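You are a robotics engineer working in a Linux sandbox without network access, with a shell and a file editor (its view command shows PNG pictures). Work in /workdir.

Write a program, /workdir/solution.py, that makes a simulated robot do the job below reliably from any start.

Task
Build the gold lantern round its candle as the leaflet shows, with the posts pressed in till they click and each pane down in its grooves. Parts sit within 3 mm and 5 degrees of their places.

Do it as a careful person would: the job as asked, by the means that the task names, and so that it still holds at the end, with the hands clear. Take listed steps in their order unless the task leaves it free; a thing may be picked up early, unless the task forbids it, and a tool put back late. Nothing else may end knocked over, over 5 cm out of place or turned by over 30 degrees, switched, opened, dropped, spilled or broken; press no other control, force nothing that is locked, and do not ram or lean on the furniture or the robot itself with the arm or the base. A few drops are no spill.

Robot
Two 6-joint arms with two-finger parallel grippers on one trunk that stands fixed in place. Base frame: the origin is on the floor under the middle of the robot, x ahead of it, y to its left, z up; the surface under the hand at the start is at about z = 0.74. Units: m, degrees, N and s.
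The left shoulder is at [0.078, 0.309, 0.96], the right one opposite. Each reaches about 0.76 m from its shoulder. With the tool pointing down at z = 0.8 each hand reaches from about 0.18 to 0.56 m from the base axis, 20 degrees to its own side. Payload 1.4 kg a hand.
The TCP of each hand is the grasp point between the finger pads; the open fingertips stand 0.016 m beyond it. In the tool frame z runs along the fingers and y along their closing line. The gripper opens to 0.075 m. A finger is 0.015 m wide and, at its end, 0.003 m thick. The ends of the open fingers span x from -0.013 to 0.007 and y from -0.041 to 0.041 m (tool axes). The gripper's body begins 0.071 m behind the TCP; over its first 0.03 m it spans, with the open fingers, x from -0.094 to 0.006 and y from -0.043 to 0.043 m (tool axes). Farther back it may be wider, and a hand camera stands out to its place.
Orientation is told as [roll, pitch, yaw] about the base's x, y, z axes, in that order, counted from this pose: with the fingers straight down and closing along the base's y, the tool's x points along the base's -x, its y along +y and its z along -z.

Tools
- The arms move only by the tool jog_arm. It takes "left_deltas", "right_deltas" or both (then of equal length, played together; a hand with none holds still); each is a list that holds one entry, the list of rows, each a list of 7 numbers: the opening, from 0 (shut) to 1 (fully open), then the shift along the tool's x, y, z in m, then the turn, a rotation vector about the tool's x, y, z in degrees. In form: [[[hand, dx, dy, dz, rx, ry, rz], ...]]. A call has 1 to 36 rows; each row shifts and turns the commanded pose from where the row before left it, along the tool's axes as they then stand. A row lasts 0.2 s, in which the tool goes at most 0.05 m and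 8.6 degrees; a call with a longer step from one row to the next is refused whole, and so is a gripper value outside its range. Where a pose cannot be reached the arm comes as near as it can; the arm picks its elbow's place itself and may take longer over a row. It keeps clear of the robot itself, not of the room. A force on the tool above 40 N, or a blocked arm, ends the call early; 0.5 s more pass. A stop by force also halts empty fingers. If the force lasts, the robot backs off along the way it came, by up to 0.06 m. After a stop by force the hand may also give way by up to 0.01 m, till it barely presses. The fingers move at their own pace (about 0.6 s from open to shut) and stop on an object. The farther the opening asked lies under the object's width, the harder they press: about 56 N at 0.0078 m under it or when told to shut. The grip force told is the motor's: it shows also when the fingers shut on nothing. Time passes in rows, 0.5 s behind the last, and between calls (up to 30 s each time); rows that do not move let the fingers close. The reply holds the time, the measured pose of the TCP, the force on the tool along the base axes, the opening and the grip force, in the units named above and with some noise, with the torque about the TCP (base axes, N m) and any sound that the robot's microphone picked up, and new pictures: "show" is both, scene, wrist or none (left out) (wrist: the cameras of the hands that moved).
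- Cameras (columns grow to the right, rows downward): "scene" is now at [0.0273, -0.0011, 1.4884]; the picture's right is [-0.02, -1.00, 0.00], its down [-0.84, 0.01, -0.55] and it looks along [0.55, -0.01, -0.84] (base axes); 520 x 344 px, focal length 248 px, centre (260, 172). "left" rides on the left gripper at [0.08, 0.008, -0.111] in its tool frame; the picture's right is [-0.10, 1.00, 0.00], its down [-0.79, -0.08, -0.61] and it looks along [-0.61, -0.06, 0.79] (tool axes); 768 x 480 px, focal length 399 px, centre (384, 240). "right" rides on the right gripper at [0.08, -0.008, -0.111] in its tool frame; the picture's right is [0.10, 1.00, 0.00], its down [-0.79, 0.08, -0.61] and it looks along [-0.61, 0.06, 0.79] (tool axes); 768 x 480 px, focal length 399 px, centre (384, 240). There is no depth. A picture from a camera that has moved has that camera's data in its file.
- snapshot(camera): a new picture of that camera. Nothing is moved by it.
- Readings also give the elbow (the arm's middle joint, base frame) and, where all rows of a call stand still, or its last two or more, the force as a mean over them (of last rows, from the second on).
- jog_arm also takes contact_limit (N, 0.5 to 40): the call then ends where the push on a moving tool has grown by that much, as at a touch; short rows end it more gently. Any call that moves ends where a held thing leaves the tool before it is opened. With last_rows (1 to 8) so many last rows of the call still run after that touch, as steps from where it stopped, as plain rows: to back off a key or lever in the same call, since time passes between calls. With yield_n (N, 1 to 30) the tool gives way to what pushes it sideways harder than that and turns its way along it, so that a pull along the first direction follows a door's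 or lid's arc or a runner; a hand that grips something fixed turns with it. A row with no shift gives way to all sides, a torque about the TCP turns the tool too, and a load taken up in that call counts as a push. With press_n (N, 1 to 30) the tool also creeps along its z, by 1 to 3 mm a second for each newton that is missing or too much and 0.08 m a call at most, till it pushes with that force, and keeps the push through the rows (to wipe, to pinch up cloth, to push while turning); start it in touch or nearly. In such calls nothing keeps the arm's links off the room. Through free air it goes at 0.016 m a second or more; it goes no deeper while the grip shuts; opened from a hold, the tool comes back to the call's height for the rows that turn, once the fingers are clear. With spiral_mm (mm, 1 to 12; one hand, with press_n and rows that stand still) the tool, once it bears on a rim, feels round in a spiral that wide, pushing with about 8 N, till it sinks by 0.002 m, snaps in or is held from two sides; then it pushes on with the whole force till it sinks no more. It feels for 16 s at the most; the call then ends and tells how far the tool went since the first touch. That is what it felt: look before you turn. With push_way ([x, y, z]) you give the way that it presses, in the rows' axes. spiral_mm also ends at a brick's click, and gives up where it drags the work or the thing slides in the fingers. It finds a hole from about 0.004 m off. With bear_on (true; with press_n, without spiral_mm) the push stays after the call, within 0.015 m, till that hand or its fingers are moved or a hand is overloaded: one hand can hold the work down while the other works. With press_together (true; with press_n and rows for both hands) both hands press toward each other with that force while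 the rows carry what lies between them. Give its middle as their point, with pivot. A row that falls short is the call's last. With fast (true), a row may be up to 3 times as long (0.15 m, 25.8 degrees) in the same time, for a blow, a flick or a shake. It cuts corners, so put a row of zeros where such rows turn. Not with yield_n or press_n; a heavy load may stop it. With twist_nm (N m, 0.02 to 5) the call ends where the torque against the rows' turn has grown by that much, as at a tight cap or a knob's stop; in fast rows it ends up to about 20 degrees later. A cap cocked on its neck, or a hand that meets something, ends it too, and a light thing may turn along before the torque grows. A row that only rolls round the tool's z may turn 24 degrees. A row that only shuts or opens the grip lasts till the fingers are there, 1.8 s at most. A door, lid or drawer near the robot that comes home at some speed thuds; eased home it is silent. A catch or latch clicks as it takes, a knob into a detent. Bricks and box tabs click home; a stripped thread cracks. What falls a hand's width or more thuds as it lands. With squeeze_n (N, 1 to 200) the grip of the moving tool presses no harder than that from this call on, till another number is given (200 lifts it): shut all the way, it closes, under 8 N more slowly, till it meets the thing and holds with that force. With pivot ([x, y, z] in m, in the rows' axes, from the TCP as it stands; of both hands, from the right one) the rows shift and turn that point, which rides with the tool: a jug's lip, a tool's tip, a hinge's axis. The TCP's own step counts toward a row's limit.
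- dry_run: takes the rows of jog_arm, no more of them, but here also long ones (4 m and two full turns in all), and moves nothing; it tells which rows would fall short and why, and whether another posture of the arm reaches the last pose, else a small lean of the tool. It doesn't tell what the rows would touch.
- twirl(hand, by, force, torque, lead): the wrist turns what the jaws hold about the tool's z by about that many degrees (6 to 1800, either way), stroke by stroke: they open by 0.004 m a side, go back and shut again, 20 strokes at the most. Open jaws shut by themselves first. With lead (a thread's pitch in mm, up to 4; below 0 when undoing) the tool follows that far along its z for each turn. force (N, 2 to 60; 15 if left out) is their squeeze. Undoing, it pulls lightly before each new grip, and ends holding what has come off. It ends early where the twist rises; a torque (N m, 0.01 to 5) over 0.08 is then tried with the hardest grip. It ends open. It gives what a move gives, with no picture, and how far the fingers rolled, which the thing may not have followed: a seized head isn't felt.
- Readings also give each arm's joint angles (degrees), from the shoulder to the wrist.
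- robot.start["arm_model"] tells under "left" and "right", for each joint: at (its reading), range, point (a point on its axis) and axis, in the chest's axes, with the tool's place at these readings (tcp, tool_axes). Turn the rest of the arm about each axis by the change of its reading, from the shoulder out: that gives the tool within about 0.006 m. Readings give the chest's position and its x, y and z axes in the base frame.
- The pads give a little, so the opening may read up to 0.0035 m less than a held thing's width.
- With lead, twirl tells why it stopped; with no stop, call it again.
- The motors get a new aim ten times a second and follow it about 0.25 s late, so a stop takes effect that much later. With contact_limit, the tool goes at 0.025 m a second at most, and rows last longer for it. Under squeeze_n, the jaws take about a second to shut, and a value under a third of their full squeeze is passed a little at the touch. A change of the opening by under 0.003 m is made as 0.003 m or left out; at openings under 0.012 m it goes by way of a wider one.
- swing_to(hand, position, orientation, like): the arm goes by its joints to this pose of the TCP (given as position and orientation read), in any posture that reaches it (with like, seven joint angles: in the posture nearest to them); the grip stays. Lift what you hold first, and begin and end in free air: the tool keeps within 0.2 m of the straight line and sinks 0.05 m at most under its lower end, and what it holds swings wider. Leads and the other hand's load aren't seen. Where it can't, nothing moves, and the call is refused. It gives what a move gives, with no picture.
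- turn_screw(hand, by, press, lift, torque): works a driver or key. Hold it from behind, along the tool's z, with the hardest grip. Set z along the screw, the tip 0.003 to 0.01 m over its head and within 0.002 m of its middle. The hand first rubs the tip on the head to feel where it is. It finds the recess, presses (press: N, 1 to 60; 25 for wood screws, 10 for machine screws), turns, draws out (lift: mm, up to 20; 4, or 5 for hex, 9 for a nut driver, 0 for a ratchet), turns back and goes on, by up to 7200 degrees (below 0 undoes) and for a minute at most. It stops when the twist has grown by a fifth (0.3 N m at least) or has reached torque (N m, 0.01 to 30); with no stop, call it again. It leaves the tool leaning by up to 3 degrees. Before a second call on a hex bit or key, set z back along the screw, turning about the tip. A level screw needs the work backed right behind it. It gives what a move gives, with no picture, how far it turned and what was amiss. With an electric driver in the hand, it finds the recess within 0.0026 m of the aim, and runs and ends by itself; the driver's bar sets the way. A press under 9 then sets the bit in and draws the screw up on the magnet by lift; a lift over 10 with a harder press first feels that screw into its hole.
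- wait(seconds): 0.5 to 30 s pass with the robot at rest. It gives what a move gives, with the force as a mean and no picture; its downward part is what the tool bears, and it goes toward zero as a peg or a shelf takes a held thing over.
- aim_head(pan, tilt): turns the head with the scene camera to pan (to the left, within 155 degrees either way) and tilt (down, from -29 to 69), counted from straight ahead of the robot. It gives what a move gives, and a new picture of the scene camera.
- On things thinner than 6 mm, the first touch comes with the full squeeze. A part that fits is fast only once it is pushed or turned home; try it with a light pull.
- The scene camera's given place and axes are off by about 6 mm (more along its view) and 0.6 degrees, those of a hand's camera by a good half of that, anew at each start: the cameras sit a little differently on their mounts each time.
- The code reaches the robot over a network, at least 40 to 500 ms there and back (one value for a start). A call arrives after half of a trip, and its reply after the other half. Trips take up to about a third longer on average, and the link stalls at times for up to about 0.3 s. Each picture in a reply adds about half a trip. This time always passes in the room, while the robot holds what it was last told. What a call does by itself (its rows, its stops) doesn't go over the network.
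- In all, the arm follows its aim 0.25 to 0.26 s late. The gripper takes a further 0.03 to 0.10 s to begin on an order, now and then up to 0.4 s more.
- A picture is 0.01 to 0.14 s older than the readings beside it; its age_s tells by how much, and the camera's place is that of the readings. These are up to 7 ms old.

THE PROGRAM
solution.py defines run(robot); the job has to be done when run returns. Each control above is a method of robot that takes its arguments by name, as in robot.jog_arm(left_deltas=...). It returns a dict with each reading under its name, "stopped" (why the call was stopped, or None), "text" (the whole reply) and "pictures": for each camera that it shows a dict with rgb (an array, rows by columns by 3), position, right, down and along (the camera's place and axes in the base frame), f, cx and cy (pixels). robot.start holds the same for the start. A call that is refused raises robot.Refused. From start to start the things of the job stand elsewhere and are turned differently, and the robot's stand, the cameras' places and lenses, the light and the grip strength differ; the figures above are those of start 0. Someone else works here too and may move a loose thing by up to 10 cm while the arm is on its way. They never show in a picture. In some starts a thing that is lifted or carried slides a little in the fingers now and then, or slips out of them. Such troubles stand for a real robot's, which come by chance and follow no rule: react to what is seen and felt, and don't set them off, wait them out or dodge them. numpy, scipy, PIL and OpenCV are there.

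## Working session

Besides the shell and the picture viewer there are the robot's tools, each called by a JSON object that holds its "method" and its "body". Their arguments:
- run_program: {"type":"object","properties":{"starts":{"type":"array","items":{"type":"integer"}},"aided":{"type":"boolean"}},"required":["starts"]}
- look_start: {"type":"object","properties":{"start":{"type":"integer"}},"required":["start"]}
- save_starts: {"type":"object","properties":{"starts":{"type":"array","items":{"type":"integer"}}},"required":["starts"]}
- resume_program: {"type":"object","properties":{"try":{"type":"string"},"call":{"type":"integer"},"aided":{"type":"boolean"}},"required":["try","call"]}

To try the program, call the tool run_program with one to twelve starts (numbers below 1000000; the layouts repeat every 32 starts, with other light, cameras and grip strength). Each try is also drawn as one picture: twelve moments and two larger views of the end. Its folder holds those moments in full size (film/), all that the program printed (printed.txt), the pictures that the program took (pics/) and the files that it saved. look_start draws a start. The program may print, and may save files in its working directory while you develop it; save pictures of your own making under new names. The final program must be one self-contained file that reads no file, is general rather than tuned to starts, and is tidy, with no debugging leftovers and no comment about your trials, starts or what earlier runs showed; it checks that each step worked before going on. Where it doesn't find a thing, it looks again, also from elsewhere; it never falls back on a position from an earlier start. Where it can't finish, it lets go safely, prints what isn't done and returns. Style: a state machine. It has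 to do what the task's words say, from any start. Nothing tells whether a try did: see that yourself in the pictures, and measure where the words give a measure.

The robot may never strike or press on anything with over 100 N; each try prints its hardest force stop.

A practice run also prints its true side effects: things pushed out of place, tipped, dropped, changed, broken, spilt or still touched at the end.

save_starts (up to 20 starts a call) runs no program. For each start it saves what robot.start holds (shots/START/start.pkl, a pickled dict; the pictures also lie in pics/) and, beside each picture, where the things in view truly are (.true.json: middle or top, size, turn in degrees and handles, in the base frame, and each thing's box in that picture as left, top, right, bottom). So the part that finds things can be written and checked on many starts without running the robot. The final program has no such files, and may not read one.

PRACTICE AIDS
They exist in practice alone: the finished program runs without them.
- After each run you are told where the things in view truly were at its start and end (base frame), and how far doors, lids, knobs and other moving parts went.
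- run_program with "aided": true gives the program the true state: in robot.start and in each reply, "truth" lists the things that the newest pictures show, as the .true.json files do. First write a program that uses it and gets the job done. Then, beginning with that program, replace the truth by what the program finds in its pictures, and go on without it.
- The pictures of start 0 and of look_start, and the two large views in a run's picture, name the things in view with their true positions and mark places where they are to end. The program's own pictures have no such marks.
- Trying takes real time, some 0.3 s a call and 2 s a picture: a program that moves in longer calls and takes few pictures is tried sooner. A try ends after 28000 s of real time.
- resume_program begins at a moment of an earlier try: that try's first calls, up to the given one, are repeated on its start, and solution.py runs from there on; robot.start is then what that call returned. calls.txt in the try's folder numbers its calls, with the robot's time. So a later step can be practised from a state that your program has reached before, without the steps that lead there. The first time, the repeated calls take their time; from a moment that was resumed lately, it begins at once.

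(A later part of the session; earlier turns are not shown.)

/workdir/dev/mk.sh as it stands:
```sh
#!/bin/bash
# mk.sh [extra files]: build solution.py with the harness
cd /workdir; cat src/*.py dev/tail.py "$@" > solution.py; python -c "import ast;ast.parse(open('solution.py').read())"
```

{"method": "run_program", "body": {"starts": [100,101,102,103,104,105,106,107,108,109,110,111]}}

```text
start 100: the program ran to its end; ended at 597 s after 522 calls; force stops 0; side effects: none; picture: runs/061_start100/film.png
truly, at the start (base frame, m): lantern base middle [0.462, 0.148, 0.754], turned 106.0 degrees; lantern candle middle [0.648, -0.352, 0.78], turned 94.0 degrees; lantern roof middle [0.438, 0.383, 0.776], turned 76.0 degrees; trellis pane middle [0.396, -0.258, 0.804], turned -114.0 degrees; trellis pane middle [0.442, -0.278, 0.804], turned -114.0 degrees; trellis pane middle [0.488, -0.299, 0.804], turned -114.0 degrees; trellis pane middle [0.533, -0.319, 0.804], turned -114.0 degrees; lantern post middle [0.652, 0.294, 0.813], turned -87.0 degrees; lantern post middle [0.655, 0.234, 0.813], turned -87.0 degrees; lantern post middle [0.658, 0.174, 0.813], turned -87.0 degrees; lantern post middle [0.661, 0.115, 0.813], turned -87.0 degrees; slotted block middle [0.465, -0.288, 0.753], turned -114.0 degrees; post block middle [0.656, 0.204, 0.75], turned -87.0 degrees; large crystal ball middle [0.56, -0.575, 0.757], turned -90.0 degrees; cross arm middle [0.425, -0.725, 0.761], turned -90.0 degrees; small crystal ball middle [0.56, -0.66, 0.755], turned -90.0 degrees
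truly, at the end (base frame, m): lantern base middle [0.375, -0.052, 0.754], turned 92.0 degrees; lantern roof middle [0.375, -0.053, 0.908], turned 2.0 degrees; trellis pane middle [0.376, -0.1, 0.818], turned -178.0 degrees; trellis pane middle [0.327, -0.054, 0.818], turned -88.0 degrees; lantern post middle [0.425, -0.098, 0.814], turned -87.0 degrees; lantern post middle [0.329, -0.102, 0.814], turned -178.0 degrees; lantern post middle [0.421, -0.002, 0.814], turned -178.0 degrees; lantern post middle [0.325, -0.006, 0.814], turned -178.0 degrees; slotted block middle [0.465, -0.288, 0.753], turned -114.0 degrees; large crystal ball middle [0.56, -0.575, 0.757], turned -90.0 degrees
Trouble: the right arm cannot reach there
The lantern is built.

start 101: the program ran to its end; ended at 660 s after 548 calls; force stops 0; side effects: none; picture: runs/061_start101/film.png
truly, at the start (base frame, m): lantern base middle [0.442, 0.006, 0.754], turned -140.0 degrees; lantern candle middle [0.383, -0.137, 0.78], turned 18.0 degrees; lantern roof middle [0.384, 0.194, 0.776], turned -98.0 degrees; trellis pane middle [0.527, -0.297, 0.804], turned -90.0 degrees; trellis pane middle [0.577, -0.297, 0.804], turned -90.0 degrees; trellis pane middle [0.627, -0.296, 0.804], turned -90.0 degrees; trellis pane middle [0.677, -0.296, 0.804], turned -90.0 degrees; lantern post middle [0.528, 0.364, 0.813], turned -87.0 degrees; lantern post middle [0.531, 0.304, 0.813], turned -87.0 degrees; lantern post middle [0.534, 0.244, 0.813], turned -87.0 degrees; lantern post middle [0.537, 0.184, 0.813], turned -87.0 degrees; post block middle [0.533, 0.274, 0.75], turned -87.0 degrees; slotted block middle [0.602, -0.297, 0.753], turned -90.0 degrees
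truly, at the end (base frame, m): lantern base middle [0.361, -0.081, 0.754], turned -178.0 degrees; lantern roof middle [0.361, -0.081, 0.908], turned -178.0 degrees; trellis pane middle [0.313, -0.082, 0.818], turned 92.0 degrees; trellis pane middle [0.409, -0.078, 0.818], turned 92.0 degrees; trellis pane middle [0.363, -0.129, 0.818], turned 2.0 degrees; lantern post middle [0.411, -0.127, 0.814], turned -178.0 degrees; lantern post middle [0.315, -0.13, 0.814], turned -178.0 degrees; lantern post middle [0.312, -0.034, 0.814], turned -178.0 degrees; post block middle [0.532, 0.274, 0.75], turned -87.0 degrees; slotted block middle [0.575, -0.295, 0.753], turned -89.0 degrees
The lantern is built.

start 102: the program ran to its end; ended at 558 s after 503 calls; force stops 0; side effects: none; picture: runs/061_start102/film.png
truly, at the start (base frame, m): lantern base middle [0.363, -0.038, 0.754], turned -152.0 degrees; lantern candle middle [0.444, -0.173, 0.78], turned 25.0 degrees; lantern roof middle [0.279, 0.23, 0.776], turned -21.0 degrees; trellis pane middle [0.381, -0.325, 0.804], turned -74.0 degrees; trellis pane middle [0.429, -0.312, 0.804], turned -74.0 degrees; trellis pane middle [0.477, -0.298, 0.804], turned -74.0 degrees; trellis pane middle [0.525, -0.285, 0.804], turned -74.0 degrees; lantern post middle [0.501, 0.422, 0.813], turned -98.0 degrees; lantern post middle [0.492, 0.363, 0.813], turned -98.0 degrees; lantern post middle [0.484, 0.303, 0.813], turned -98.0 degrees; lantern post middle [0.475, 0.244, 0.813], turned -98.0 degrees; post block middle [0.488, 0.333, 0.75], turned -98.0 degrees; large crystal ball middle [0.46, -0.575, 0.757], turned -90.0 degrees; slotted block middle [0.453, -0.305, 0.753], turned -74.0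 degrees; small crystal ball middle [0.46, -0.66, 0.755], turned -90.0 degrees; cross arm middle [0.325, -0.725, 0.761], turned -90.0 degrees
truly, at the end (base frame, m): lantern base middle [0.322, -0.058, 0.754], turned -177.0 degrees; lantern roof middle [0.322, -0.059, 0.908], turned 2.0 degrees; trellis pane middle [0.274, -0.06, 0.818], turned 92.0 degrees; lantern post middle [0.276, -0.108, 0.814], turned 92.0 degrees; lantern post middle [0.272, -0.012, 0.814], turned -177.0 degrees; slotted block middle [0.453, -0.305, 0.753], turned -74.0 degrees; post block middle [0.487, 0.333, 0.75], turned -99.0 degrees; large crystal ball middle [0.46, -0.575, 0.757], turned -90.0 degrees; crystal drop middle [0.54, -0.605, 0.776], turned -90.0 degrees; small crystal ball middle [0.46, -0.66, 0.755], turned -90.0 degrees; cross arm middle [0.325, -0.725, 0.761], turned -90.0 degrees; crystal drop middle [0.54, -0.655, 0.776], turned -90.0 degrees
The lantern is built.

start 103: the program ran to its end; ended at 530 s after 491 calls; force stops 0; side effects: none; picture: runs/061_start103/film.png
truly, at the start (base frame, m): lantern base middle [0.49, -0.167, 0.754], turned 59.0 degrees; lantern candle middle [0.442, 0.015, 0.78], turned -29.0 degrees; lantern roof middle [0.324, 0.282, 0.776], turned 71.0 degrees; trellis pane middle [0.341, -0.42, 0.804], turned -80.0 degrees; trellis pane middle [0.39, -0.411, 0.804], turned -80.0 degrees; trellis pane middle [0.44, -0.403, 0.804], turned -80.0 degrees; trellis pane middle [0.489, -0.395, 0.804], turned -80.0 degrees; lantern post middle [0.577, 0.244, 0.813], turned -101.0 degrees; lantern post middle [0.565, 0.185, 0.813], turned -101.0 degrees; lantern post middle [0.553, 0.127, 0.813], turned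 -101.0 degrees; lantern post middle [0.541, 0.068, 0.813], turned -101.0 degrees; slotted block middle [0.415, -0.407, 0.753], turned -80.0 degrees; post block middle [0.559, 0.156, 0.75], turned -101.0 degrees; lantern leaflet middle [0.748, -0.116, 0.873], turned -93.0 degrees
truly, at the end (base frame, m): lantern base middle [0.328, -0.095, 0.754], turned 78.0 degrees; lantern roof middle [0.328, -0.094, 0.908], turned 78.0 degrees; trellis pane middle [0.281, -0.085, 0.818], turned 78.0 degrees; trellis pane middle [0.317, -0.142, 0.818], turned -12.0 degrees; lantern post middle [0.271, -0.132, 0.814], turned 168.0 degrees; lantern post middle [0.291, -0.038, 0.814], turned 168.0 degrees; lantern post middle [0.365, -0.152, 0.814], turned 168.0 degrees; lantern post middle [0.385, -0.058, 0.814], turned 168.0 degrees; slotted block middle [0.415, -0.407, 0.753], turned -80.0 degrees; large crystal ball middle [0.46, -0.675, 0.757], turned -90.0 degrees; post block middle [0.559, 0.156, 0.75], turned -101.0 degrees
The lantern is built.

start 104: the program ran to its end; ended at 575 s after 485 calls; force stops 0; side effects: none; picture: runs/061_start104/film.png
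truly, at the start (base frame, m): lantern base middle [0.421, -0.203, 0.754], turned -19.0 degrees; lantern candle middle [0.278, -0.224, 0.78], turned 179.0 degrees; lantern roof middle [0.299, 0.032, 0.776], turned 76.0 degrees; trellis pane middle [0.34, -0.391, 0.804], turned -98.0 degrees; trellis pane middle [0.39, -0.398, 0.804], turned -98.0 degrees; trellis pane middle [0.439, -0.406, 0.804], turned -98.0 degrees; trellis pane middle [0.489, -0.413, 0.804], turned -98.0 degrees; lantern post middle [0.463, 0.275, 0.813], turned -98.0 degrees; lantern post middle [0.455, 0.216, 0.813], turned -98.0 degrees; lantern post middle [0.447, 0.156, 0.813], turned -98.0 degrees; lantern post middle [0.439, 0.097, 0.813], turned -98.0 degrees; slotted block middle [0.415, -0.402, 0.753], turned -98.0 degrees; post block middle [0.451, 0.186, 0.75], turned -98.0 degrees; large crystal ball middle [0.46, -0.675, 0.757], turned -90.0 degrees; cross arm middle [0.325, -0.825, 0.761], turned -90.0 degrees; small crystal ball middle [0.46, -0.76, 0.755], turned -90.0 degrees
truly, at the end (base frame, m): lantern base middle [0.335, -0.128, 0.754], turned -12.0 degrees; lantern candle middle [0.335, -0.128, 0.8], turned -177.0 degrees; lantern roof middle [0.335, -0.127, 0.908], turned 78.0 degrees; trellis pane middle [0.325, -0.175, 0.818], turned -12.0 degrees; trellis pane middle [0.345, -0.081, 0.818], turned -12.0 degrees; trellis pane middle [0.382, -0.137, 0.818], turned 78.0 degrees; trellis pane middle [0.289, -0.118, 0.818], turned 78.0 degrees; lantern post middle [0.278, -0.165, 0.814], turned 168.0 degrees; lantern post middle [0.392, -0.091, 0.814], turned -102.0 degrees; lantern post middle [0.298, -0.071, 0.814], turned 169.0 degrees; lantern post middle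 [0.372, -0.185, 0.814], turned -102.0 degrees; slotted block middle [0.415, -0.402, 0.753], turned -98.0 degrees; post block middle [0.451, 0.186, 0.75], turned -98.0 degrees; large crystal ball middle [0.46, -0.675, 0.757], turned -90.0 degrees
The lantern is built.

start 105: the program ran to its end; ended at 701 s after 545 calls; force stops 0; side effects: none; picture: runs/061_start105/film.png
truly, at the start (base frame, m): lantern base middle [0.496, -0.139, 0.754], turned -78.0 degrees; lantern candle middle [0.772, -0.295, 0.78], turned 23.0 degrees; lantern roof middle [0.384, 0.352, 0.776], turned 177.0 degrees; trellis pane middle [0.477, -0.36, 0.804], turned -94.0 degrees; trellis pane middle [0.527, -0.364, 0.804], turned -94.0 degrees; trellis pane middle [0.577, -0.367, 0.804], turned -94.0 degrees; trellis pane middle [0.627, -0.371, 0.804], turned -94.0 degrees; lantern post middle [0.542, 0.37, 0.813], turned -93.0 degrees; lantern post middle [0.539, 0.311, 0.813], turned -93.0 degrees; lantern post middle [0.536, 0.251, 0.813], turned -93.0 degrees; lantern post middle [0.534, 0.191, 0.813], turned -93.0 degrees; slotted block middle [0.552, -0.365, 0.753], turned -94.0 degrees; post block middle [0.538, 0.281, 0.75], turned -93.0 degrees; large crystal ball middle [0.56, -0.625, 0.757], turned -90.0 degrees; cross arm middle [0.425, -0.775, 0.761], turned -90.0 degrees; small crystal ball middle [0.56, -0.71, 0.755], turned -90.0 degrees
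truly, at the end (base frame, m): lantern base middle [0.373, -0.04, 0.754], turned -86.0 degrees; lantern roof middle [0.374, -0.041, 0.908], turned 94.0 degrees; trellis pane middle [0.325, -0.044, 0.818], turned 94.0 degrees; lantern post middle [0.322, 0.005, 0.814], turned -176.0 degrees; lantern post middle [0.418, 0.011, 0.814], turned -87.0 degrees; lantern post middle [0.328, -0.091, 0.814], turned -176.0 degrees; lantern post middle [0.424, -0.085, 0.814], turned -86.0 degrees; slotted block middle [0.518, -0.361, 0.753], turned -95.0 degrees; post block middle [0.537, 0.281, 0.75], turned -93.0 degrees; large crystal ball middle [0.56, -0.625, 0.757], turned -90.0 degrees
The lantern is built.

start 106: the program ran to its end; ended at 728 s after 560 calls; force stops 0; side effects: none; picture: runs/061_start106/film.png
truly, at the start (base frame, m): lantern base middle [0.245, 0.024, 0.754], turned -165.0 degrees; lantern candle middle [0.467, -0.117, 0.78], turned 115.0 degrees; lantern roof middle [0.342, 0.309, 0.776], turned 109.0 degrees; trellis pane middle [0.271, -0.262, 0.804], turned -89.0 degrees; trellis pane middle [0.321, -0.261, 0.804], turned -89.0 degrees; trellis pane middle [0.371, -0.26, 0.804], turned -89.0 degrees; trellis pane middle [0.421, -0.259, 0.804], turned -89.0 degrees; lantern post middle [0.505, 0.167, 0.813], turned -99.0 degrees; lantern post middle [0.495, 0.108, 0.813], turned -99.0 degrees; lantern post middle [0.485, 0.048, 0.813], turned -99.0 degrees; lantern post middle [0.476, -0.011, 0.813], turned -99.0 degrees; slotted block middle [0.346, -0.26, 0.753], turned -89.0 degrees; post block middle [0.49, 0.078, 0.75], turned -99.0 degrees; lantern leaflet middle [0.69, -0.043, 0.873], turned -99.0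 degrees
truly, at the end (base frame, m): lantern base middle [0.299, -0.048, 0.754], turned -178.0 degrees; lantern roof middle [0.3, -0.047, 0.908], turned 92.0 degrees; trellis pane middle [0.251, -0.049, 0.818], turned -88.0 degrees; lantern post middle [0.253, -0.098, 0.814], turned -177.0 degrees; lantern post middle [0.249, -0.002, 0.814], turned -177.0 degrees; slotted block middle [0.346, -0.26, 0.753], turned -89.0 degrees; large crystal ball middle [0.41, -0.675, 0.757], turned -90.0 degrees
Trouble: the candle is not seen where it should be
Trouble: the pane is not seen where it should be
Trouble: the roof is not seen where it should be
The lantern is built.

start 107: the program ran to its end; ended at 586 s after 521 calls; force stops 1, the hardest at 41 N; side effects: none; picture: runs/061_start107/film.png
truly, at the start (base frame, m): lantern base middle [0.387, 0.048, 0.754], turned -39.0 degrees; lantern candle middle [0.218, 0.044, 0.78], turned 16.0 degrees; lantern roof middle [0.239, 0.338, 0.776], turned -16.0 degrees; trellis pane middle [0.304, -0.16, 0.804], turned -110.0 degrees; trellis pane middle [0.351, -0.177, 0.804], turned -110.0 degrees; trellis pane middle [0.398, -0.195, 0.804], turned -110.0 degrees; trellis pane middle [0.445, -0.212, 0.804], turned -110.0 degrees; lantern post middle [0.46, 0.365, 0.813], turned -117.0 degrees; lantern post middle [0.433, 0.311, 0.813], turned -117.0 degrees; lantern post middle [0.406, 0.257, 0.813], turned -117.0 degrees; lantern post middle [0.379, 0.204, 0.813], turned -117.0 degrees; slotted block middle [0.375, -0.186, 0.753], turned -110.0 degrees; post block middle [0.42, 0.284, 0.75], turned -117.0 degrees; lantern leaflet middle [0.653, 0.032, 0.873], turned -89.0 degrees
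truly, at the end (base frame, m): lantern base middle [0.345, 0.012, 0.754], turned 5.0 degrees; lantern candle middle [0.345, 0.012, 0.8], turned 22.0 degrees; lantern roof middle [0.239, 0.338, 0.776], turned -16.0 degrees; trellis pane middle [0.393, 0.016, 0.818], turned -85.0 degrees; trellis pane middle [0.351, -0.177, 0.804], turned -110.0 degrees; trellis pane middle [0.396, -0.194, 0.804], turned -110.0 degrees; trellis pane middle [0.436, -0.249, 0.808], turned -63.0 degrees; lantern post middle [0.293, 0.056, 0.814], turned 95.0 degrees; lantern post middle [0.389, 0.064, 0.814], turned -175.0 degrees; lantern post middle [0.301, -0.039, 0.814], turned 96.0 degrees; lantern post middle [0.397, -0.031, 0.814], turned -175.0 degrees; post block middle [0.419, 0.284, 0.75], turned -116.0 degrees; large crystal ball middle [0.41, -0.525, 0.757], turned -90.0 degrees; slotted block middle [0.375, -0.186, 0.753], turned -110.0 degrees; crystal drop middle [0.49, -0.555, 0.776], turned -90.0 degrees; small crystal ball middle [0.41, -0.61, 0.755], turned -90.0 degrees
Trouble: the pane is not seen where it should be
Trouble: the pane is not seen where it should be
Trouble: the pane block is not seen where it should be
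Trouble: the right arm was halted: stopped in row 4 (right hand): the force on the tool passed its limit at 41 N (the readings are from after the stop); the commanded pose is now the measured one
Trouble: the right arm has no free way
Trouble: the right arm has no free way
Trouble: the right arm has no free way
Trouble: the right arm has no free way
Trouble: the right arm has no free way
Trouble: the right arm has no free way
Trouble: the right arm has no free way
Not done: pane (3), roof (1)

start 108: the program ran to its end; ended at 580 s after 501 calls; force stops 0; side effects: none; picture: runs/061_start108/film.png
truly, at the start (base frame, m): lantern base middle [0.357, 0.056, 0.754], turned -171.0 degrees; lantern candle middle [0.228, -0.136, 0.78], turned 118.0 degrees; lantern roof middle [0.252, 0.285, 0.776], turned 164.0 degrees; trellis pane middle [0.285, -0.279, 0.804], turned -86.0 degrees; trellis pane middle [0.334, -0.275, 0.804], turned -86.0 degrees; trellis pane middle [0.384, -0.271, 0.804], turned -86.0 degrees; trellis pane middle [0.434, -0.268, 0.804], turned -86.0 degrees; lantern post middle [0.431, 0.375, 0.813], turned -100.0 degrees; lantern post middle [0.421, 0.316, 0.813], turned -100.0 degrees; lantern post middle [0.41, 0.257, 0.813], turned -100.0 degrees; lantern post middle [0.4, 0.198, 0.813], turned -100.0 degrees; slotted block middle [0.359, -0.273, 0.753], turned -86.0 degrees; post block middle [0.416, 0.287, 0.75], turned -100.0 degrees; lantern leaflet middle [0.641, 0.05, 0.873], turned -74.0 degrees
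truly, at the end (base frame, m): lantern base middle [0.347, -0.02, 0.754], turned -178.0 degrees; lantern roof middle [0.346, -0.021, 0.908], turned -178.0 degrees; trellis pane middle [0.299, -0.022, 0.818], turned -88.0 degrees; lantern post middle [0.297, 0.026, 0.814], turned 93.0 degrees; lantern post middle [0.393, 0.03, 0.814], turned -178.0 degrees; lantern post middle [0.301, -0.07, 0.814], turned 93.0 degrees; slotted block middle [0.359, -0.273, 0.753], turned -86.0 degrees; post block middle [0.415, 0.287, 0.75], turned -100.0 degrees; large crystal ball middle [0.41, -0.575, 0.757], turned -90.0 degrees; crystal drop middle [0.49, -0.605, 0.776], turned -90.0 degrees; small crystal ball middle [0.41, -0.66, 0.755], turned -90.0 degrees; crystal drop middle [0.49, -0.655, 0.776], turned -90.0 degrees; cross arm middle [0.275, -0.725, 0.761], turned -90.0 degrees; drop block middle [0.49, -0.68, 0.766], turned -90.0 degrees; crystal drop middle [0.49, -0.705, 0.776], turned -90.0 degrees
The lantern is built.

start 109: the program ran to its end; ended at 543 s after 489 calls; force stops 0; side effects: none; picture: runs/061_start109/film.png
truly, at the start (base frame, m): lantern base middle [0.321, -0.185, 0.754], turned 135.0 degrees; lantern candle middle [0.51, -0.165, 0.78], turned 15.0 degrees; lantern roof middle [0.253, 0.055, 0.776], turned -3.0 degrees; trellis pane middle [0.352, -0.437, 0.804], turned -72.0 degrees; trellis pane middle [0.399, -0.422, 0.804], turned -72.0 degrees; trellis pane middle [0.447, -0.407, 0.804], turned -72.0 degrees; trellis pane middle [0.494, -0.392, 0.804], turned -72.0 degrees; lantern post middle [0.474, 0.258, 0.813], turned -119.0 degrees; lantern post middle [0.445, 0.206, 0.813], turned -119.0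 degrees; lantern post middle [0.416, 0.153, 0.813], turned -119.0 degrees; lantern post middle [0.388, 0.101, 0.813], turned -119.0 degrees; slotted block middle [0.423, -0.414, 0.753], turned -72.0 degrees; post block middle [0.431, 0.179, 0.75], turned -119.0 degrees
truly, at the end (base frame, m): lantern base middle [0.304, -0.124, 0.754], turned -87.0 degrees; lantern candle middle [0.304, -0.124, 0.8], turned 49.0 degrees; lantern roof middle [0.304, -0.124, 0.908], turned -87.0 degrees; trellis pane middle [0.352, -0.121, 0.818], turned 93.0 degrees; trellis pane middle [0.302, -0.076, 0.818], turned 3.0 degrees; trellis pane middle [0.306, -0.172, 0.818], turned 3.0 degrees; trellis pane middle [0.256, -0.127, 0.818], turned 93.0 degrees; lantern post middle [0.254, -0.079, 0.814], turned 93.0 degrees; lantern post middle [0.35, -0.074, 0.814], turned 93.0 degrees; lantern post middle [0.259, -0.175, 0.814], turned 93.0 degrees; lantern post middle [0.355, -0.17, 0.814], turned -87.0 degrees; slotted block middle [0.423, -0.414, 0.753], turned -72.0 degrees; post block middle [0.431, 0.18, 0.75], turned -119.0 degrees; large crystal ball middle [0.41, -0.675, 0.757], turned -90.0 degrees
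The lantern is built.

start 110: the program ran to its end; ended at 687 s after 507 calls; force stops 0; side effects: none; picture: runs/061_start110/film.png
truly, at the start (base frame, m): lantern base middle [0.462, -0.145, 0.754], turned 138.0 degrees; lantern candle middle [0.529, 0.029, 0.78], turned 32.0 degrees; lantern roof middle [0.313, 0.156, 0.776], turned -152.0 degrees; trellis pane middle [0.24, -0.336, 0.804], turned -95.0 degrees; trellis pane middle [0.29, -0.341, 0.804], turned -96.0 degrees; trellis pane middle [0.339, -0.346, 0.804], turned -96.0 degrees; trellis pane middle [0.389, -0.351, 0.804], turned -96.0 degrees; lantern post middle [0.556, 0.302, 0.813], turned -91.0 degrees; lantern post middle [0.555, 0.242, 0.813], turned -91.0 degrees; lantern post middle [0.554, 0.182, 0.813], turned -91.0 degrees; lantern post middle [0.553, 0.122, 0.813], turned -91.0 degrees; slotted block middle [0.315, -0.344, 0.753], turned -96.0 degrees; post block middle [0.555, 0.212, 0.75], turned -91.0 degrees
truly, at the end (base frame, m): lantern base middle [0.319, -0.047, 0.754], turned -177.0 degrees; lantern roof middle [0.318, -0.048, 0.908], turned -177.0 degrees; trellis pane middle [0.271, -0.05, 0.818], turned 93.0 degrees; lantern post middle [0.273, -0.097, 0.814], turned -177.0 degrees; lantern post middle [0.268, -0.001, 0.814], turned -177.0 degrees; slotted block middle [0.315, -0.344, 0.753], turned -96.0 degrees; post block middle [0.554, 0.212, 0.75], turned -91.0 degrees; large crystal ball middle [0.46, -0.675, 0.757], turned -90.0 degrees
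Trouble: the base is not seen where it should be
The lantern is built.

start 111: the program ran to its end; ended at 616 s after 491 calls; force stops 0; side effects: none; picture: runs/061_start111/film.png
truly, at the start (base frame, m): lantern base middle [0.43, -0.104, 0.754], turned 148.0 degrees; lantern candle middle [0.272, -0.213, 0.78], turned 62.0 degrees; lantern roof middle [0.297, 0.158, 0.776], turned -30.0 degrees; trellis pane middle [0.354, -0.412, 0.804], turned -72.0 degrees; trellis pane middle [0.402, -0.397, 0.804], turned -72.0 degrees; trellis pane middle [0.449, -0.382, 0.804], turned -72.0 degrees; trellis pane middle [0.497, -0.366, 0.804], turned -72.0 degrees; lantern post middle [0.516, 0.259, 0.813], turned -109.0 degrees; lantern post middle [0.497, 0.202, 0.813], turned -109.0 degrees; lantern post middle [0.477, 0.145, 0.813], turned -109.0 degrees; lantern post middle [0.458, 0.088, 0.813], turned -109.0 degrees; slotted block middle [0.426, -0.389, 0.753], turned -72.0 degrees; post block middle [0.487, 0.173, 0.75], turned -109.0 degrees
truly, at the end (base frame, m): lantern base middle [0.326, -0.062, 0.754], turned -176.0 degrees; lantern roof middle [0.326, -0.061, 0.908], turned 4.0 degrees; trellis pane middle [0.278, -0.064, 0.818], turned 93.0 degrees; lantern post middle [0.275, -0.017, 0.814], turned -177.0 degrees; lantern post middle [0.281, -0.113, 0.814], turned -176.0 degrees; lantern post middle [0.377, -0.107, 0.814], turned -176.0 degrees; slotted block middle [0.426, -0.389, 0.753], turned -72.0 degrees; post block middle [0.487, 0.173, 0.75], turned -109.0 degrees; large crystal ball middle [0.46, -0.675, 0.757], turned -90.0 degrees
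The lantern is built.
```

View /workdir/runs/061_start107/film.png

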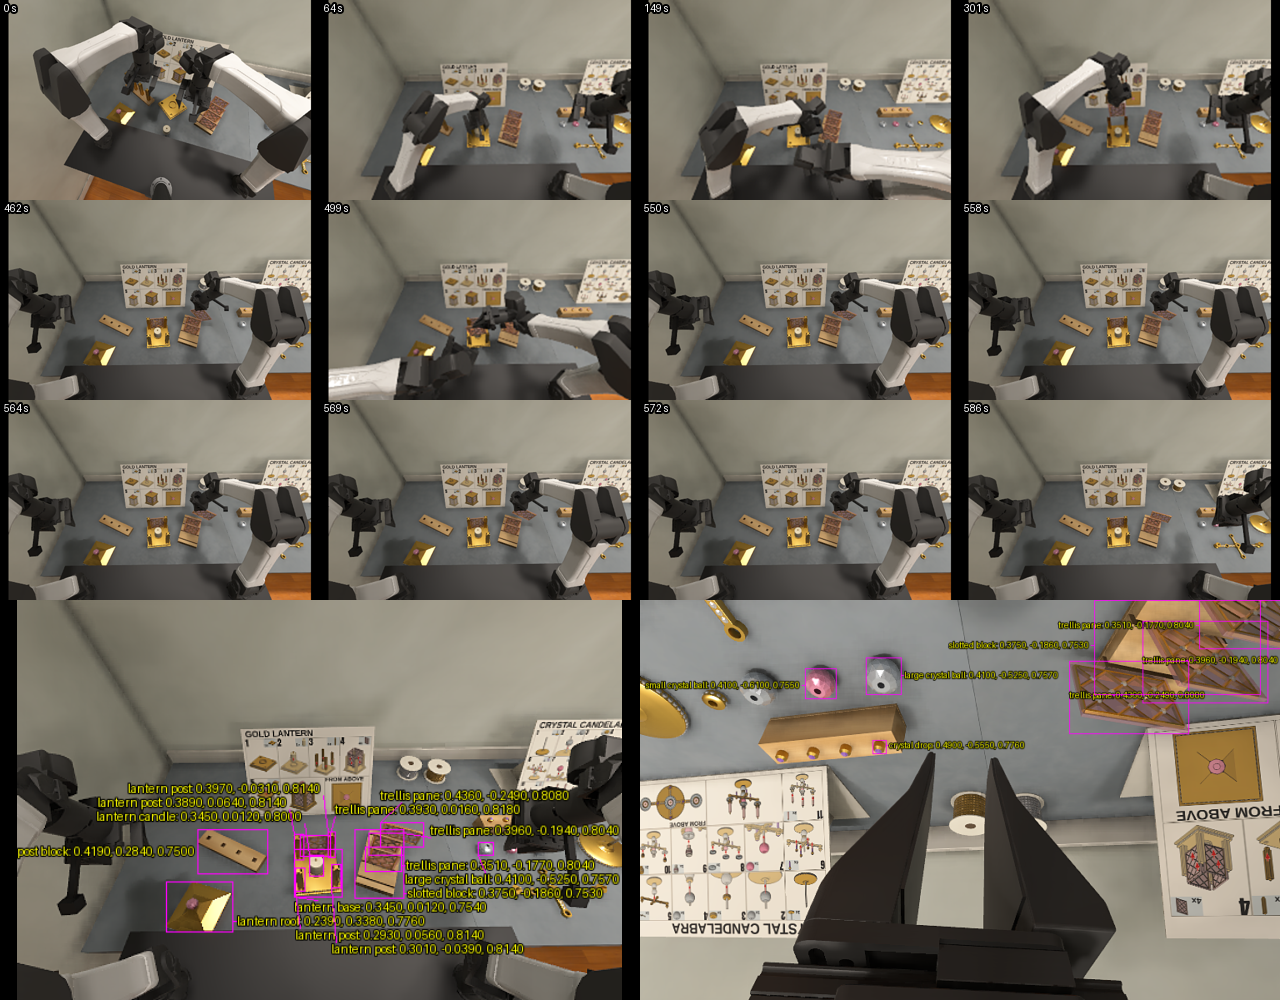

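```bash
cd /workdir; ls runs/061_start107 runs/061_start107/film; ls runs/061_start107/pics | grep png | tail -60 | tr '\n' ' '; head -3 runs/061_start107/calls.txt | cut -c1-300; grep -n "" runs/061_start107/calls.txt | sed -n '330,520p' | cut -c1-110 | grep -v dry_run | head -150
```

```text
runs/061_start107:
calls.txt
film
film.png
pics
printed.txt
solution.py

runs/061_start107/film:
00_0s.png
01_64s.png
02_149s.png
03_301s.png
04_462s.png
05_499s.png
06_550s.png
07_558s.png
08_564s.png
09_569s.png
10_572s.png
11_586s.png
431_scene.png 436_scene.png 437_scene.png 438_left.png 439_right.png 442_right.png 443_right.png 446_scene.png 447_scene.png 450_scene.png 451_scene.png 452_left.png 453_right.png 456_right.png 460_right.png 461_left.png 463_right.png 464_left.png 482_right.png 483_left.png 484_right.png 485_left.png 488_right.png 489_left.png 508_scene.png 509_scene.png 515_scene.png 516_scene.png 517_left.png 518_right.png 521_scene.png 522_scene.png 523_scene.png 524_scene.png 525_left.png 526_right.png 528_scene.png 529_scene.png 530_scene.png 531_scene.png 532_left.png 533_right.png 535_scene.png 536_scene.png 537_scene.png 538_scene.png 539_left.png 540_right.png 542_scene.png 543_scene.png 544_scene.png 545_scene.png 546_left.png 547_right.png 549_scene.png 550_scene.png 551_scene.png 552_scene.png 553_left.png 554_right.png 1 0.2 s dry_run
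2 2.3 s jog_arm
3 2.4 s dry_run
330:330 374.2 s jog_arm
331:331 375.4 s jog_arm
332:332 376.4 s jog_arm
333:333 377.6 s jog_arm
334:334 379.0 s jog_arm
335:335 380.0 s jog_arm
336:336 381.0 s jog_arm
337:337 382.2 s jog_arm
338:338 383.3 s jog_arm
339:339 384.3 s jog_arm
340:340 384.4 s snapshot
341:341 384.6 s snapshot
342:342 385.5 s snapshot
343:343 385.7 s snapshot
344:344 387.3 s jog_arm
345:345 390.5 s jog_arm
346:346 392.4 s jog_arm
347:347 393.5 s aim_head
348:348 393.7 s snapshot
350:350 398.9 s jog_arm
352:352 404.7 s jog_arm
353:353 405.8 s aim_head
354:354 406.0 s snapshot
355:355 406.3 s snapshot
356:356 406.5 s snapshot
358:358 413.0 s jog_arm
359:359 413.1 s snapshot
361:361 418.1 s jog_arm
363:363 418.3 s snapshot
364:364 418.5 s snapshot
365:365 420.8 s jog_arm
366:366 420.9 s snapshot
367:367 421.1 s snapshot
368:368 422.8 s jog_arm
369:369 424.0 s jog_arm
370:370 425.2 s jog_arm
371:371 426.4 s jog_arm
372:372 427.7 s jog_arm
373:373 428.9 s jog_arm
374:374 430.1 s jog_arm
375:375 431.3 s jog_arm
376:376 432.6 s jog_arm
377:377 433.8 s jog_arm
378:378 435.0 s jog_arm
379:379 436.1 s jog_arm
380:380 437.1 s jog_arm
381:381 438.3 s jog_arm
382:382 439.3 s jog_arm
383:383 440.4 s jog_arm
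384:384 440.5 s snapshot
385:385 440.6 s snapshot
386:386 441.4 s snapshot
387:387 441.6 s snapshot
388:388 443.1 s jog_arm
389:389 446.6 s jog_arm
390:390 448.2 s jog_arm
391:391 449.3 s aim_head
392:392 449.5 s snapshot
394:394 454.8 s jog_arm
396:396 461.2 s jog_arm
397:397 462.3 s aim_head
398:398 462.4 s snapshot
399:399 462.9 s snapshot
400:400 463.1 s snapshot
402:402 465.8 s jog_arm
403:403 465.9 s snapshot
404:404 466.4 s snapshot
405:405 467.6 s jog_arm
406:406 468.4 s jog_arm
407:407 469.5 s aim_head
408:408 469.7 s snapshot
410:410 472.0 s jog_arm
411:411 473.1 s aim_head
412:412 473.3 s snapshot
413:413 473.7 s snapshot
414:414 474.0 s snapshot
416:416 479.2 s jog_arm
417:417 479.3 s snapshot
419:419 483.9 s jog_arm
421:421 484.2 s snapshot
422:422 484.4 s snapshot
423:423 486.5 s jog_arm
424:424 486.6 s snapshot
425:425 486.8 s snapshot
426:426 488.9 s jog_arm
427:427 490.2 s jog_arm
428:428 491.4 s jog_arm
429:429 492.6 s jog_arm
430:430 493.8 s jog_arm
431:431 495.1 s jog_arm
432:432 496.3 s jog_arm
433:433 497.5 s jog_arm
434:434 498.7 s jog_arm
435:435 500.0 s jog_arm
436:436 501.2 s jog_arm
437:437 502.2 s jog_arm
438:438 503.2 s jog_arm
439:439 504.5 s jog_arm
440:440 505.7 s jog_arm
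441:441 506.9 s jog_arm
442:442 507.1 s snapshot
443:443 507.2 s snapshot
444:444 508.1 s snapshot
445:445 508.3 s snapshot
446:446 512.7 s jog_arm
447:447 514.1 s jog_arm
448:448 514.2 s snapshot
449:449 514.4 s snapshot
450:450 517.1 s jog_arm
451:451 518.5 s jog_arm
452:452 519.8 s jog_arm
453:453 521.0 s jog_arm
454:454 522.3 s jog_arm
455:455 523.5 s jog_arm
456:456 524.7 s jog_arm
457:457 526.0 s jog_arm
458:458 527.3 s jog_arm
459:459 528.5 s jog_arm
460:460 529.7 s jog_arm
461:461 531.0 s jog_arm
462:462 532.2 s jog_arm
463:463 533.7 s jog_arm
464:464 534.5 s jog_arm
465:465 535.4 s jog_arm
466:466 536.4 s jog_arm
467:467 537.5 s aim_head
468:468 537.7 s snapshot
470:470 542.3 s jog_arm
471:471 543.1 s swing_to
473:473 548.8 s jog_arm
474:474 549.9 s aim_head
475:475 550.1 s snapshot
476:476 550.5 s snapshot
477:477 550.8 s snapshot
478:478 552.1 s jog_arm
479:479 553.0 s jog_arm
480:480 554.1 s aim_head
481:481 554.2 s snapshot
482:482 555.5 s aim_head
483:483 555.7 s snapshot
484:484 556.0 s snapshot
485:485 556.3 s snapshot
486:486 557.3 s jog_arm
487:487 558.4 s aim_head
488:488 558.6 s snapshot
489:489 559.9 s aim_head
490:490 560.1 s snapshot
491:491 560.4 s snapshot
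492:492 560.6 s snapshot
493:493 561.7 s jog_arm
```

```bash
cd /workdir; dev/mk.sh; ls runs/061_start107/pics | grep png | tr '\n' ' '
```

```text
000_left.png 000_right.png 000_scene.png 006_scene.png 007_scene.png 008_left.png 009_right.png 013_left.png 017_left.png 022_left.png 028_left.png 036_left.png 040_left.png 043_left.png 048_left.png 051_left.png 054_left.png 060_left.png 064_left.png 068_left.png 071_left.png 076_left.png 080_left.png 084_left.png 085_right.png 088_left.png 089_right.png 125_left.png 126_right.png 132_left.png 136_left.png 140_left.png 144_left.png 148_left.png 149_right.png 152_left.png 153_right.png 182_left.png 183_right.png 189_left.png 193_left.png 197_left.png 200_left.png 205_left.png 206_right.png 208_left.png 209_right.png 232_left.png 233_right.png 239_left.png 243_left.png 248_left.png 251_left.png 256_left.png 257_right.png 259_left.png 260_right.png 281_left.png 282_right.png 288_left.png 291_left.png 295_left.png 299_left.png 303_left.png 304_right.png 306_left.png 307_right.png 319_left.png 320_right.png 329_left.png 330_right.png 334_left.png 335_right.png 341_right.png 344_right.png 348_right.png 352_right.png 356_right.png 357_left.png 359_right.png 360_left.png 378_right.png 379_left.png 380_right.png 381_left.png 385_scene.png 386_scene.png 391_scene.png 392_scene.png 393_left.png 394_right.png 397_right.png 401_right.png 402_left.png 404_right.png 405_left.png 423_right.png 424_left.png 425_right.png 426_left.png 430_scene.png 431_scene.png 436_scene.png 437_scene.png 438_left.png 439_right.png 442_right.png 443_right.png 446_scene.png 447_scene.png 450_scene.png 451_scene.png 452_left.png 453_right.png 456_right.png 460_right.png 461_left.png 463_right.png 464_left.png 482_right.png 483_left.png 484_right.png 485_left.png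 488_right.png 489_left.png 508_scene.png 509_scene.png 515_scene.png 516_scene.png 517_left.png 518_right.png 521_scene.png 522_scene.png 523_scene.png 524_scene.png 525_left.png 526_right.png 528_scene.png 529_scene.png 530_scene.png 531_scene.png 532_left.png 533_right.png 535_scene.png 536_scene.png 537_scene.png 538_scene.png 539_left.png 540_right.png 542_scene.png 543_scene.png 544_scene.png 545_scene.png 546_left.png 547_right.png 549_scene.png 550_scene.png 551_scene.png 552_scene.png 553_left.png 554_right.png 
```

{"method": "run_program", "body": {"starts": [107], "aided": true}}

```text
start 107: the program ran to its end; ended at 574 s after 519 calls; force stops 0; side effects: none; picture: runs/062_start107/film.png
truly, at the start (base frame, m): lantern base middle [0.387, 0.048, 0.754], turned -39.0 degrees; lantern candle middle [0.218, 0.044, 0.78], turned 16.0 degrees; lantern roof middle [0.239, 0.338, 0.776], turned -16.0 degrees; trellis pane middle [0.304, -0.16, 0.804], turned -110.0 degrees; trellis pane middle [0.351, -0.177, 0.804], turned -110.0 degrees; trellis pane middle [0.398, -0.195, 0.804], turned -110.0 degrees; trellis pane middle [0.445, -0.212, 0.804], turned -110.0 degrees; lantern post middle [0.46, 0.365, 0.813], turned -117.0 degrees; lantern post middle [0.433, 0.311, 0.813], turned -117.0 degrees; lantern post middle [0.406, 0.257, 0.813], turned -117.0 degrees; lantern post middle [0.379, 0.204, 0.813], turned -117.0 degrees; slotted block middle [0.375, -0.186, 0.753], turned -110.0 degrees; post block middle [0.42, 0.284, 0.75], turned -117.0 degrees; lantern leaflet middle [0.653, 0.032, 0.873], turned -89.0 degrees
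truly, at the end (base frame, m): lantern base middle [0.348, 0.012, 0.754], turned 3.0 degrees; lantern roof middle [0.347, 0.012, 0.908], turned 3.0 degrees; trellis pane middle [0.3, 0.01, 0.818], turned -88.0 degrees; lantern post middle [0.298, 0.058, 0.814], turned 93.0 degrees; lantern post middle [0.394, 0.062, 0.814], turned -177.0 degrees; lantern post middle [0.302, -0.038, 0.814], turned 93.0 degrees; large crystal ball middle [0.41, -0.525, 0.757], turned -90.0 degrees; post block middle [0.419, 0.284, 0.75], turned -116.0 degrees; slotted block middle [0.375, -0.186, 0.753], turned -110.0 degrees; crystal drop middle [0.49, -0.555, 0.776], turned -90.0 degrees; small crystal ball middle [0.41, -0.61, 0.755], turned -90.0 degrees; crystal drop middle [0.49, -0.605, 0.776], turned -90.0 degrees; cross arm middle [0.275, -0.675, 0.761], turned -90.0 degrees; drop block middle [0.49, -0.63, 0.766], turned -90.0 degrees; crystal drop middle [0.49, -0.655, 0.776], turned -90.0 degrees; large crystal ball middle [0.405, -0.695, 0.757], turned -90.0 degrees
The lantern is built.
calls 519 pics 130 real s 657 cpu 48
```

```bash
cd /workdir; cat > dev/m2.py <<'EOF'
import cv2,sys,numpy as np,glob
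d=sys.argv[1];cols=int(sys.argv[2]);sc=float(sys.argv[3]);ims=[]
for n in sys.argv[4:]:
    f=glob.glob(f'/workdir/runs/{d}/pics/{int(n):03d}_*.png')[0];im=cv2.imread(f)
    if 'scene' not in f: im=im[::-1,::-1]
    im=cv2.resize(im,(int(768*sc),int(480*sc)),interpolation=cv2.INTER_AREA).copy()
    cv2.putText(im,f.split('/')[-1][:-4],(4,16),0,.55,(0,255,255),2);ims.append(im)
while len(ims)%cols: ims.append(ims[0]*0)
cv2.imwrite('/workdir/view/a.png',np.vstack([np.hstack(ims[i:i+cols]) for i in range(0,len(ims),cols)]))
EOF
python dev/m2.py 061_start107 3 0.62 341 348 352 356 357 359 360 378 379 380 381 386
```

```text
(no output)
```

View /workdir/view/a.png

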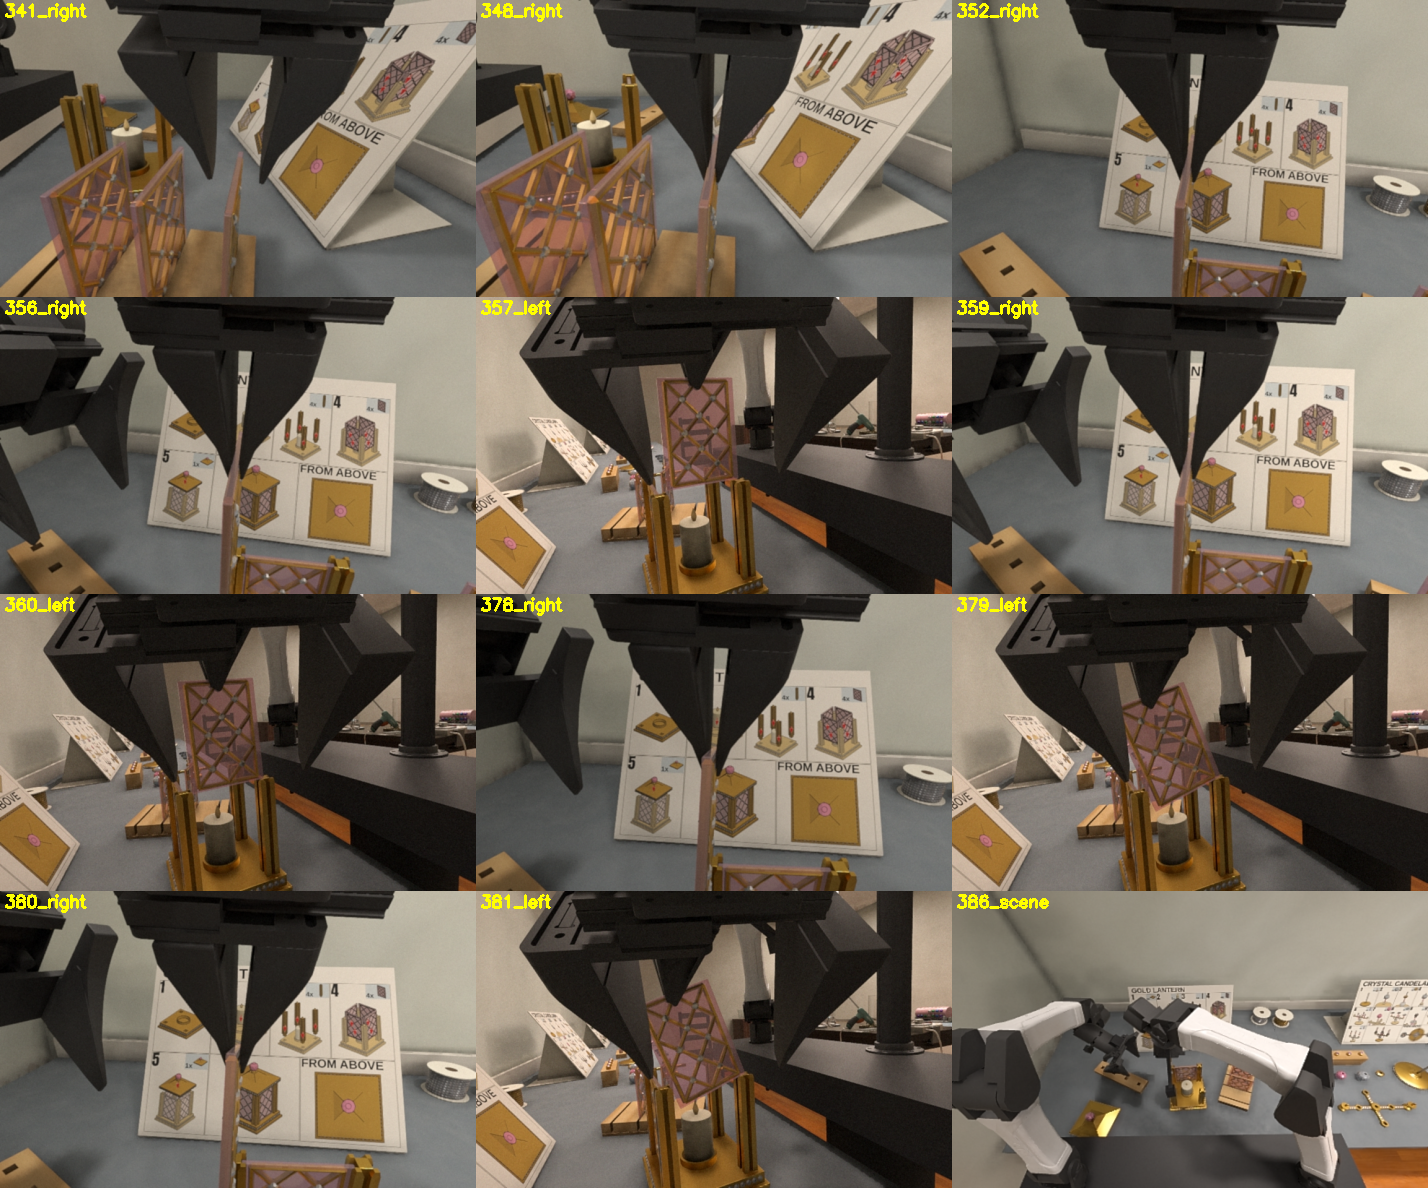

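```bash
cd /workdir; python dev/m2.py 061_start107 3 0.62 393 394 397 402 405 424 426 439 443 461 464 483; python - <<'EOF'
import cv2,numpy as np
ims=[]
for n in ('357_left','360_left','379_left'):
    im=cv2.imread(f'/workdir/runs/061_start107/pics/{n}.png')[::-1,::-1]
    ims.append(cv2.resize(im[110:400,260:460],None,fx=2.4,fy=2.4,interpolation=cv2.INTER_CUBIC))
cv2.imwrite('/workdir/view/b.png',np.hstack(ims))
EOF
```

```text
(no output)
```

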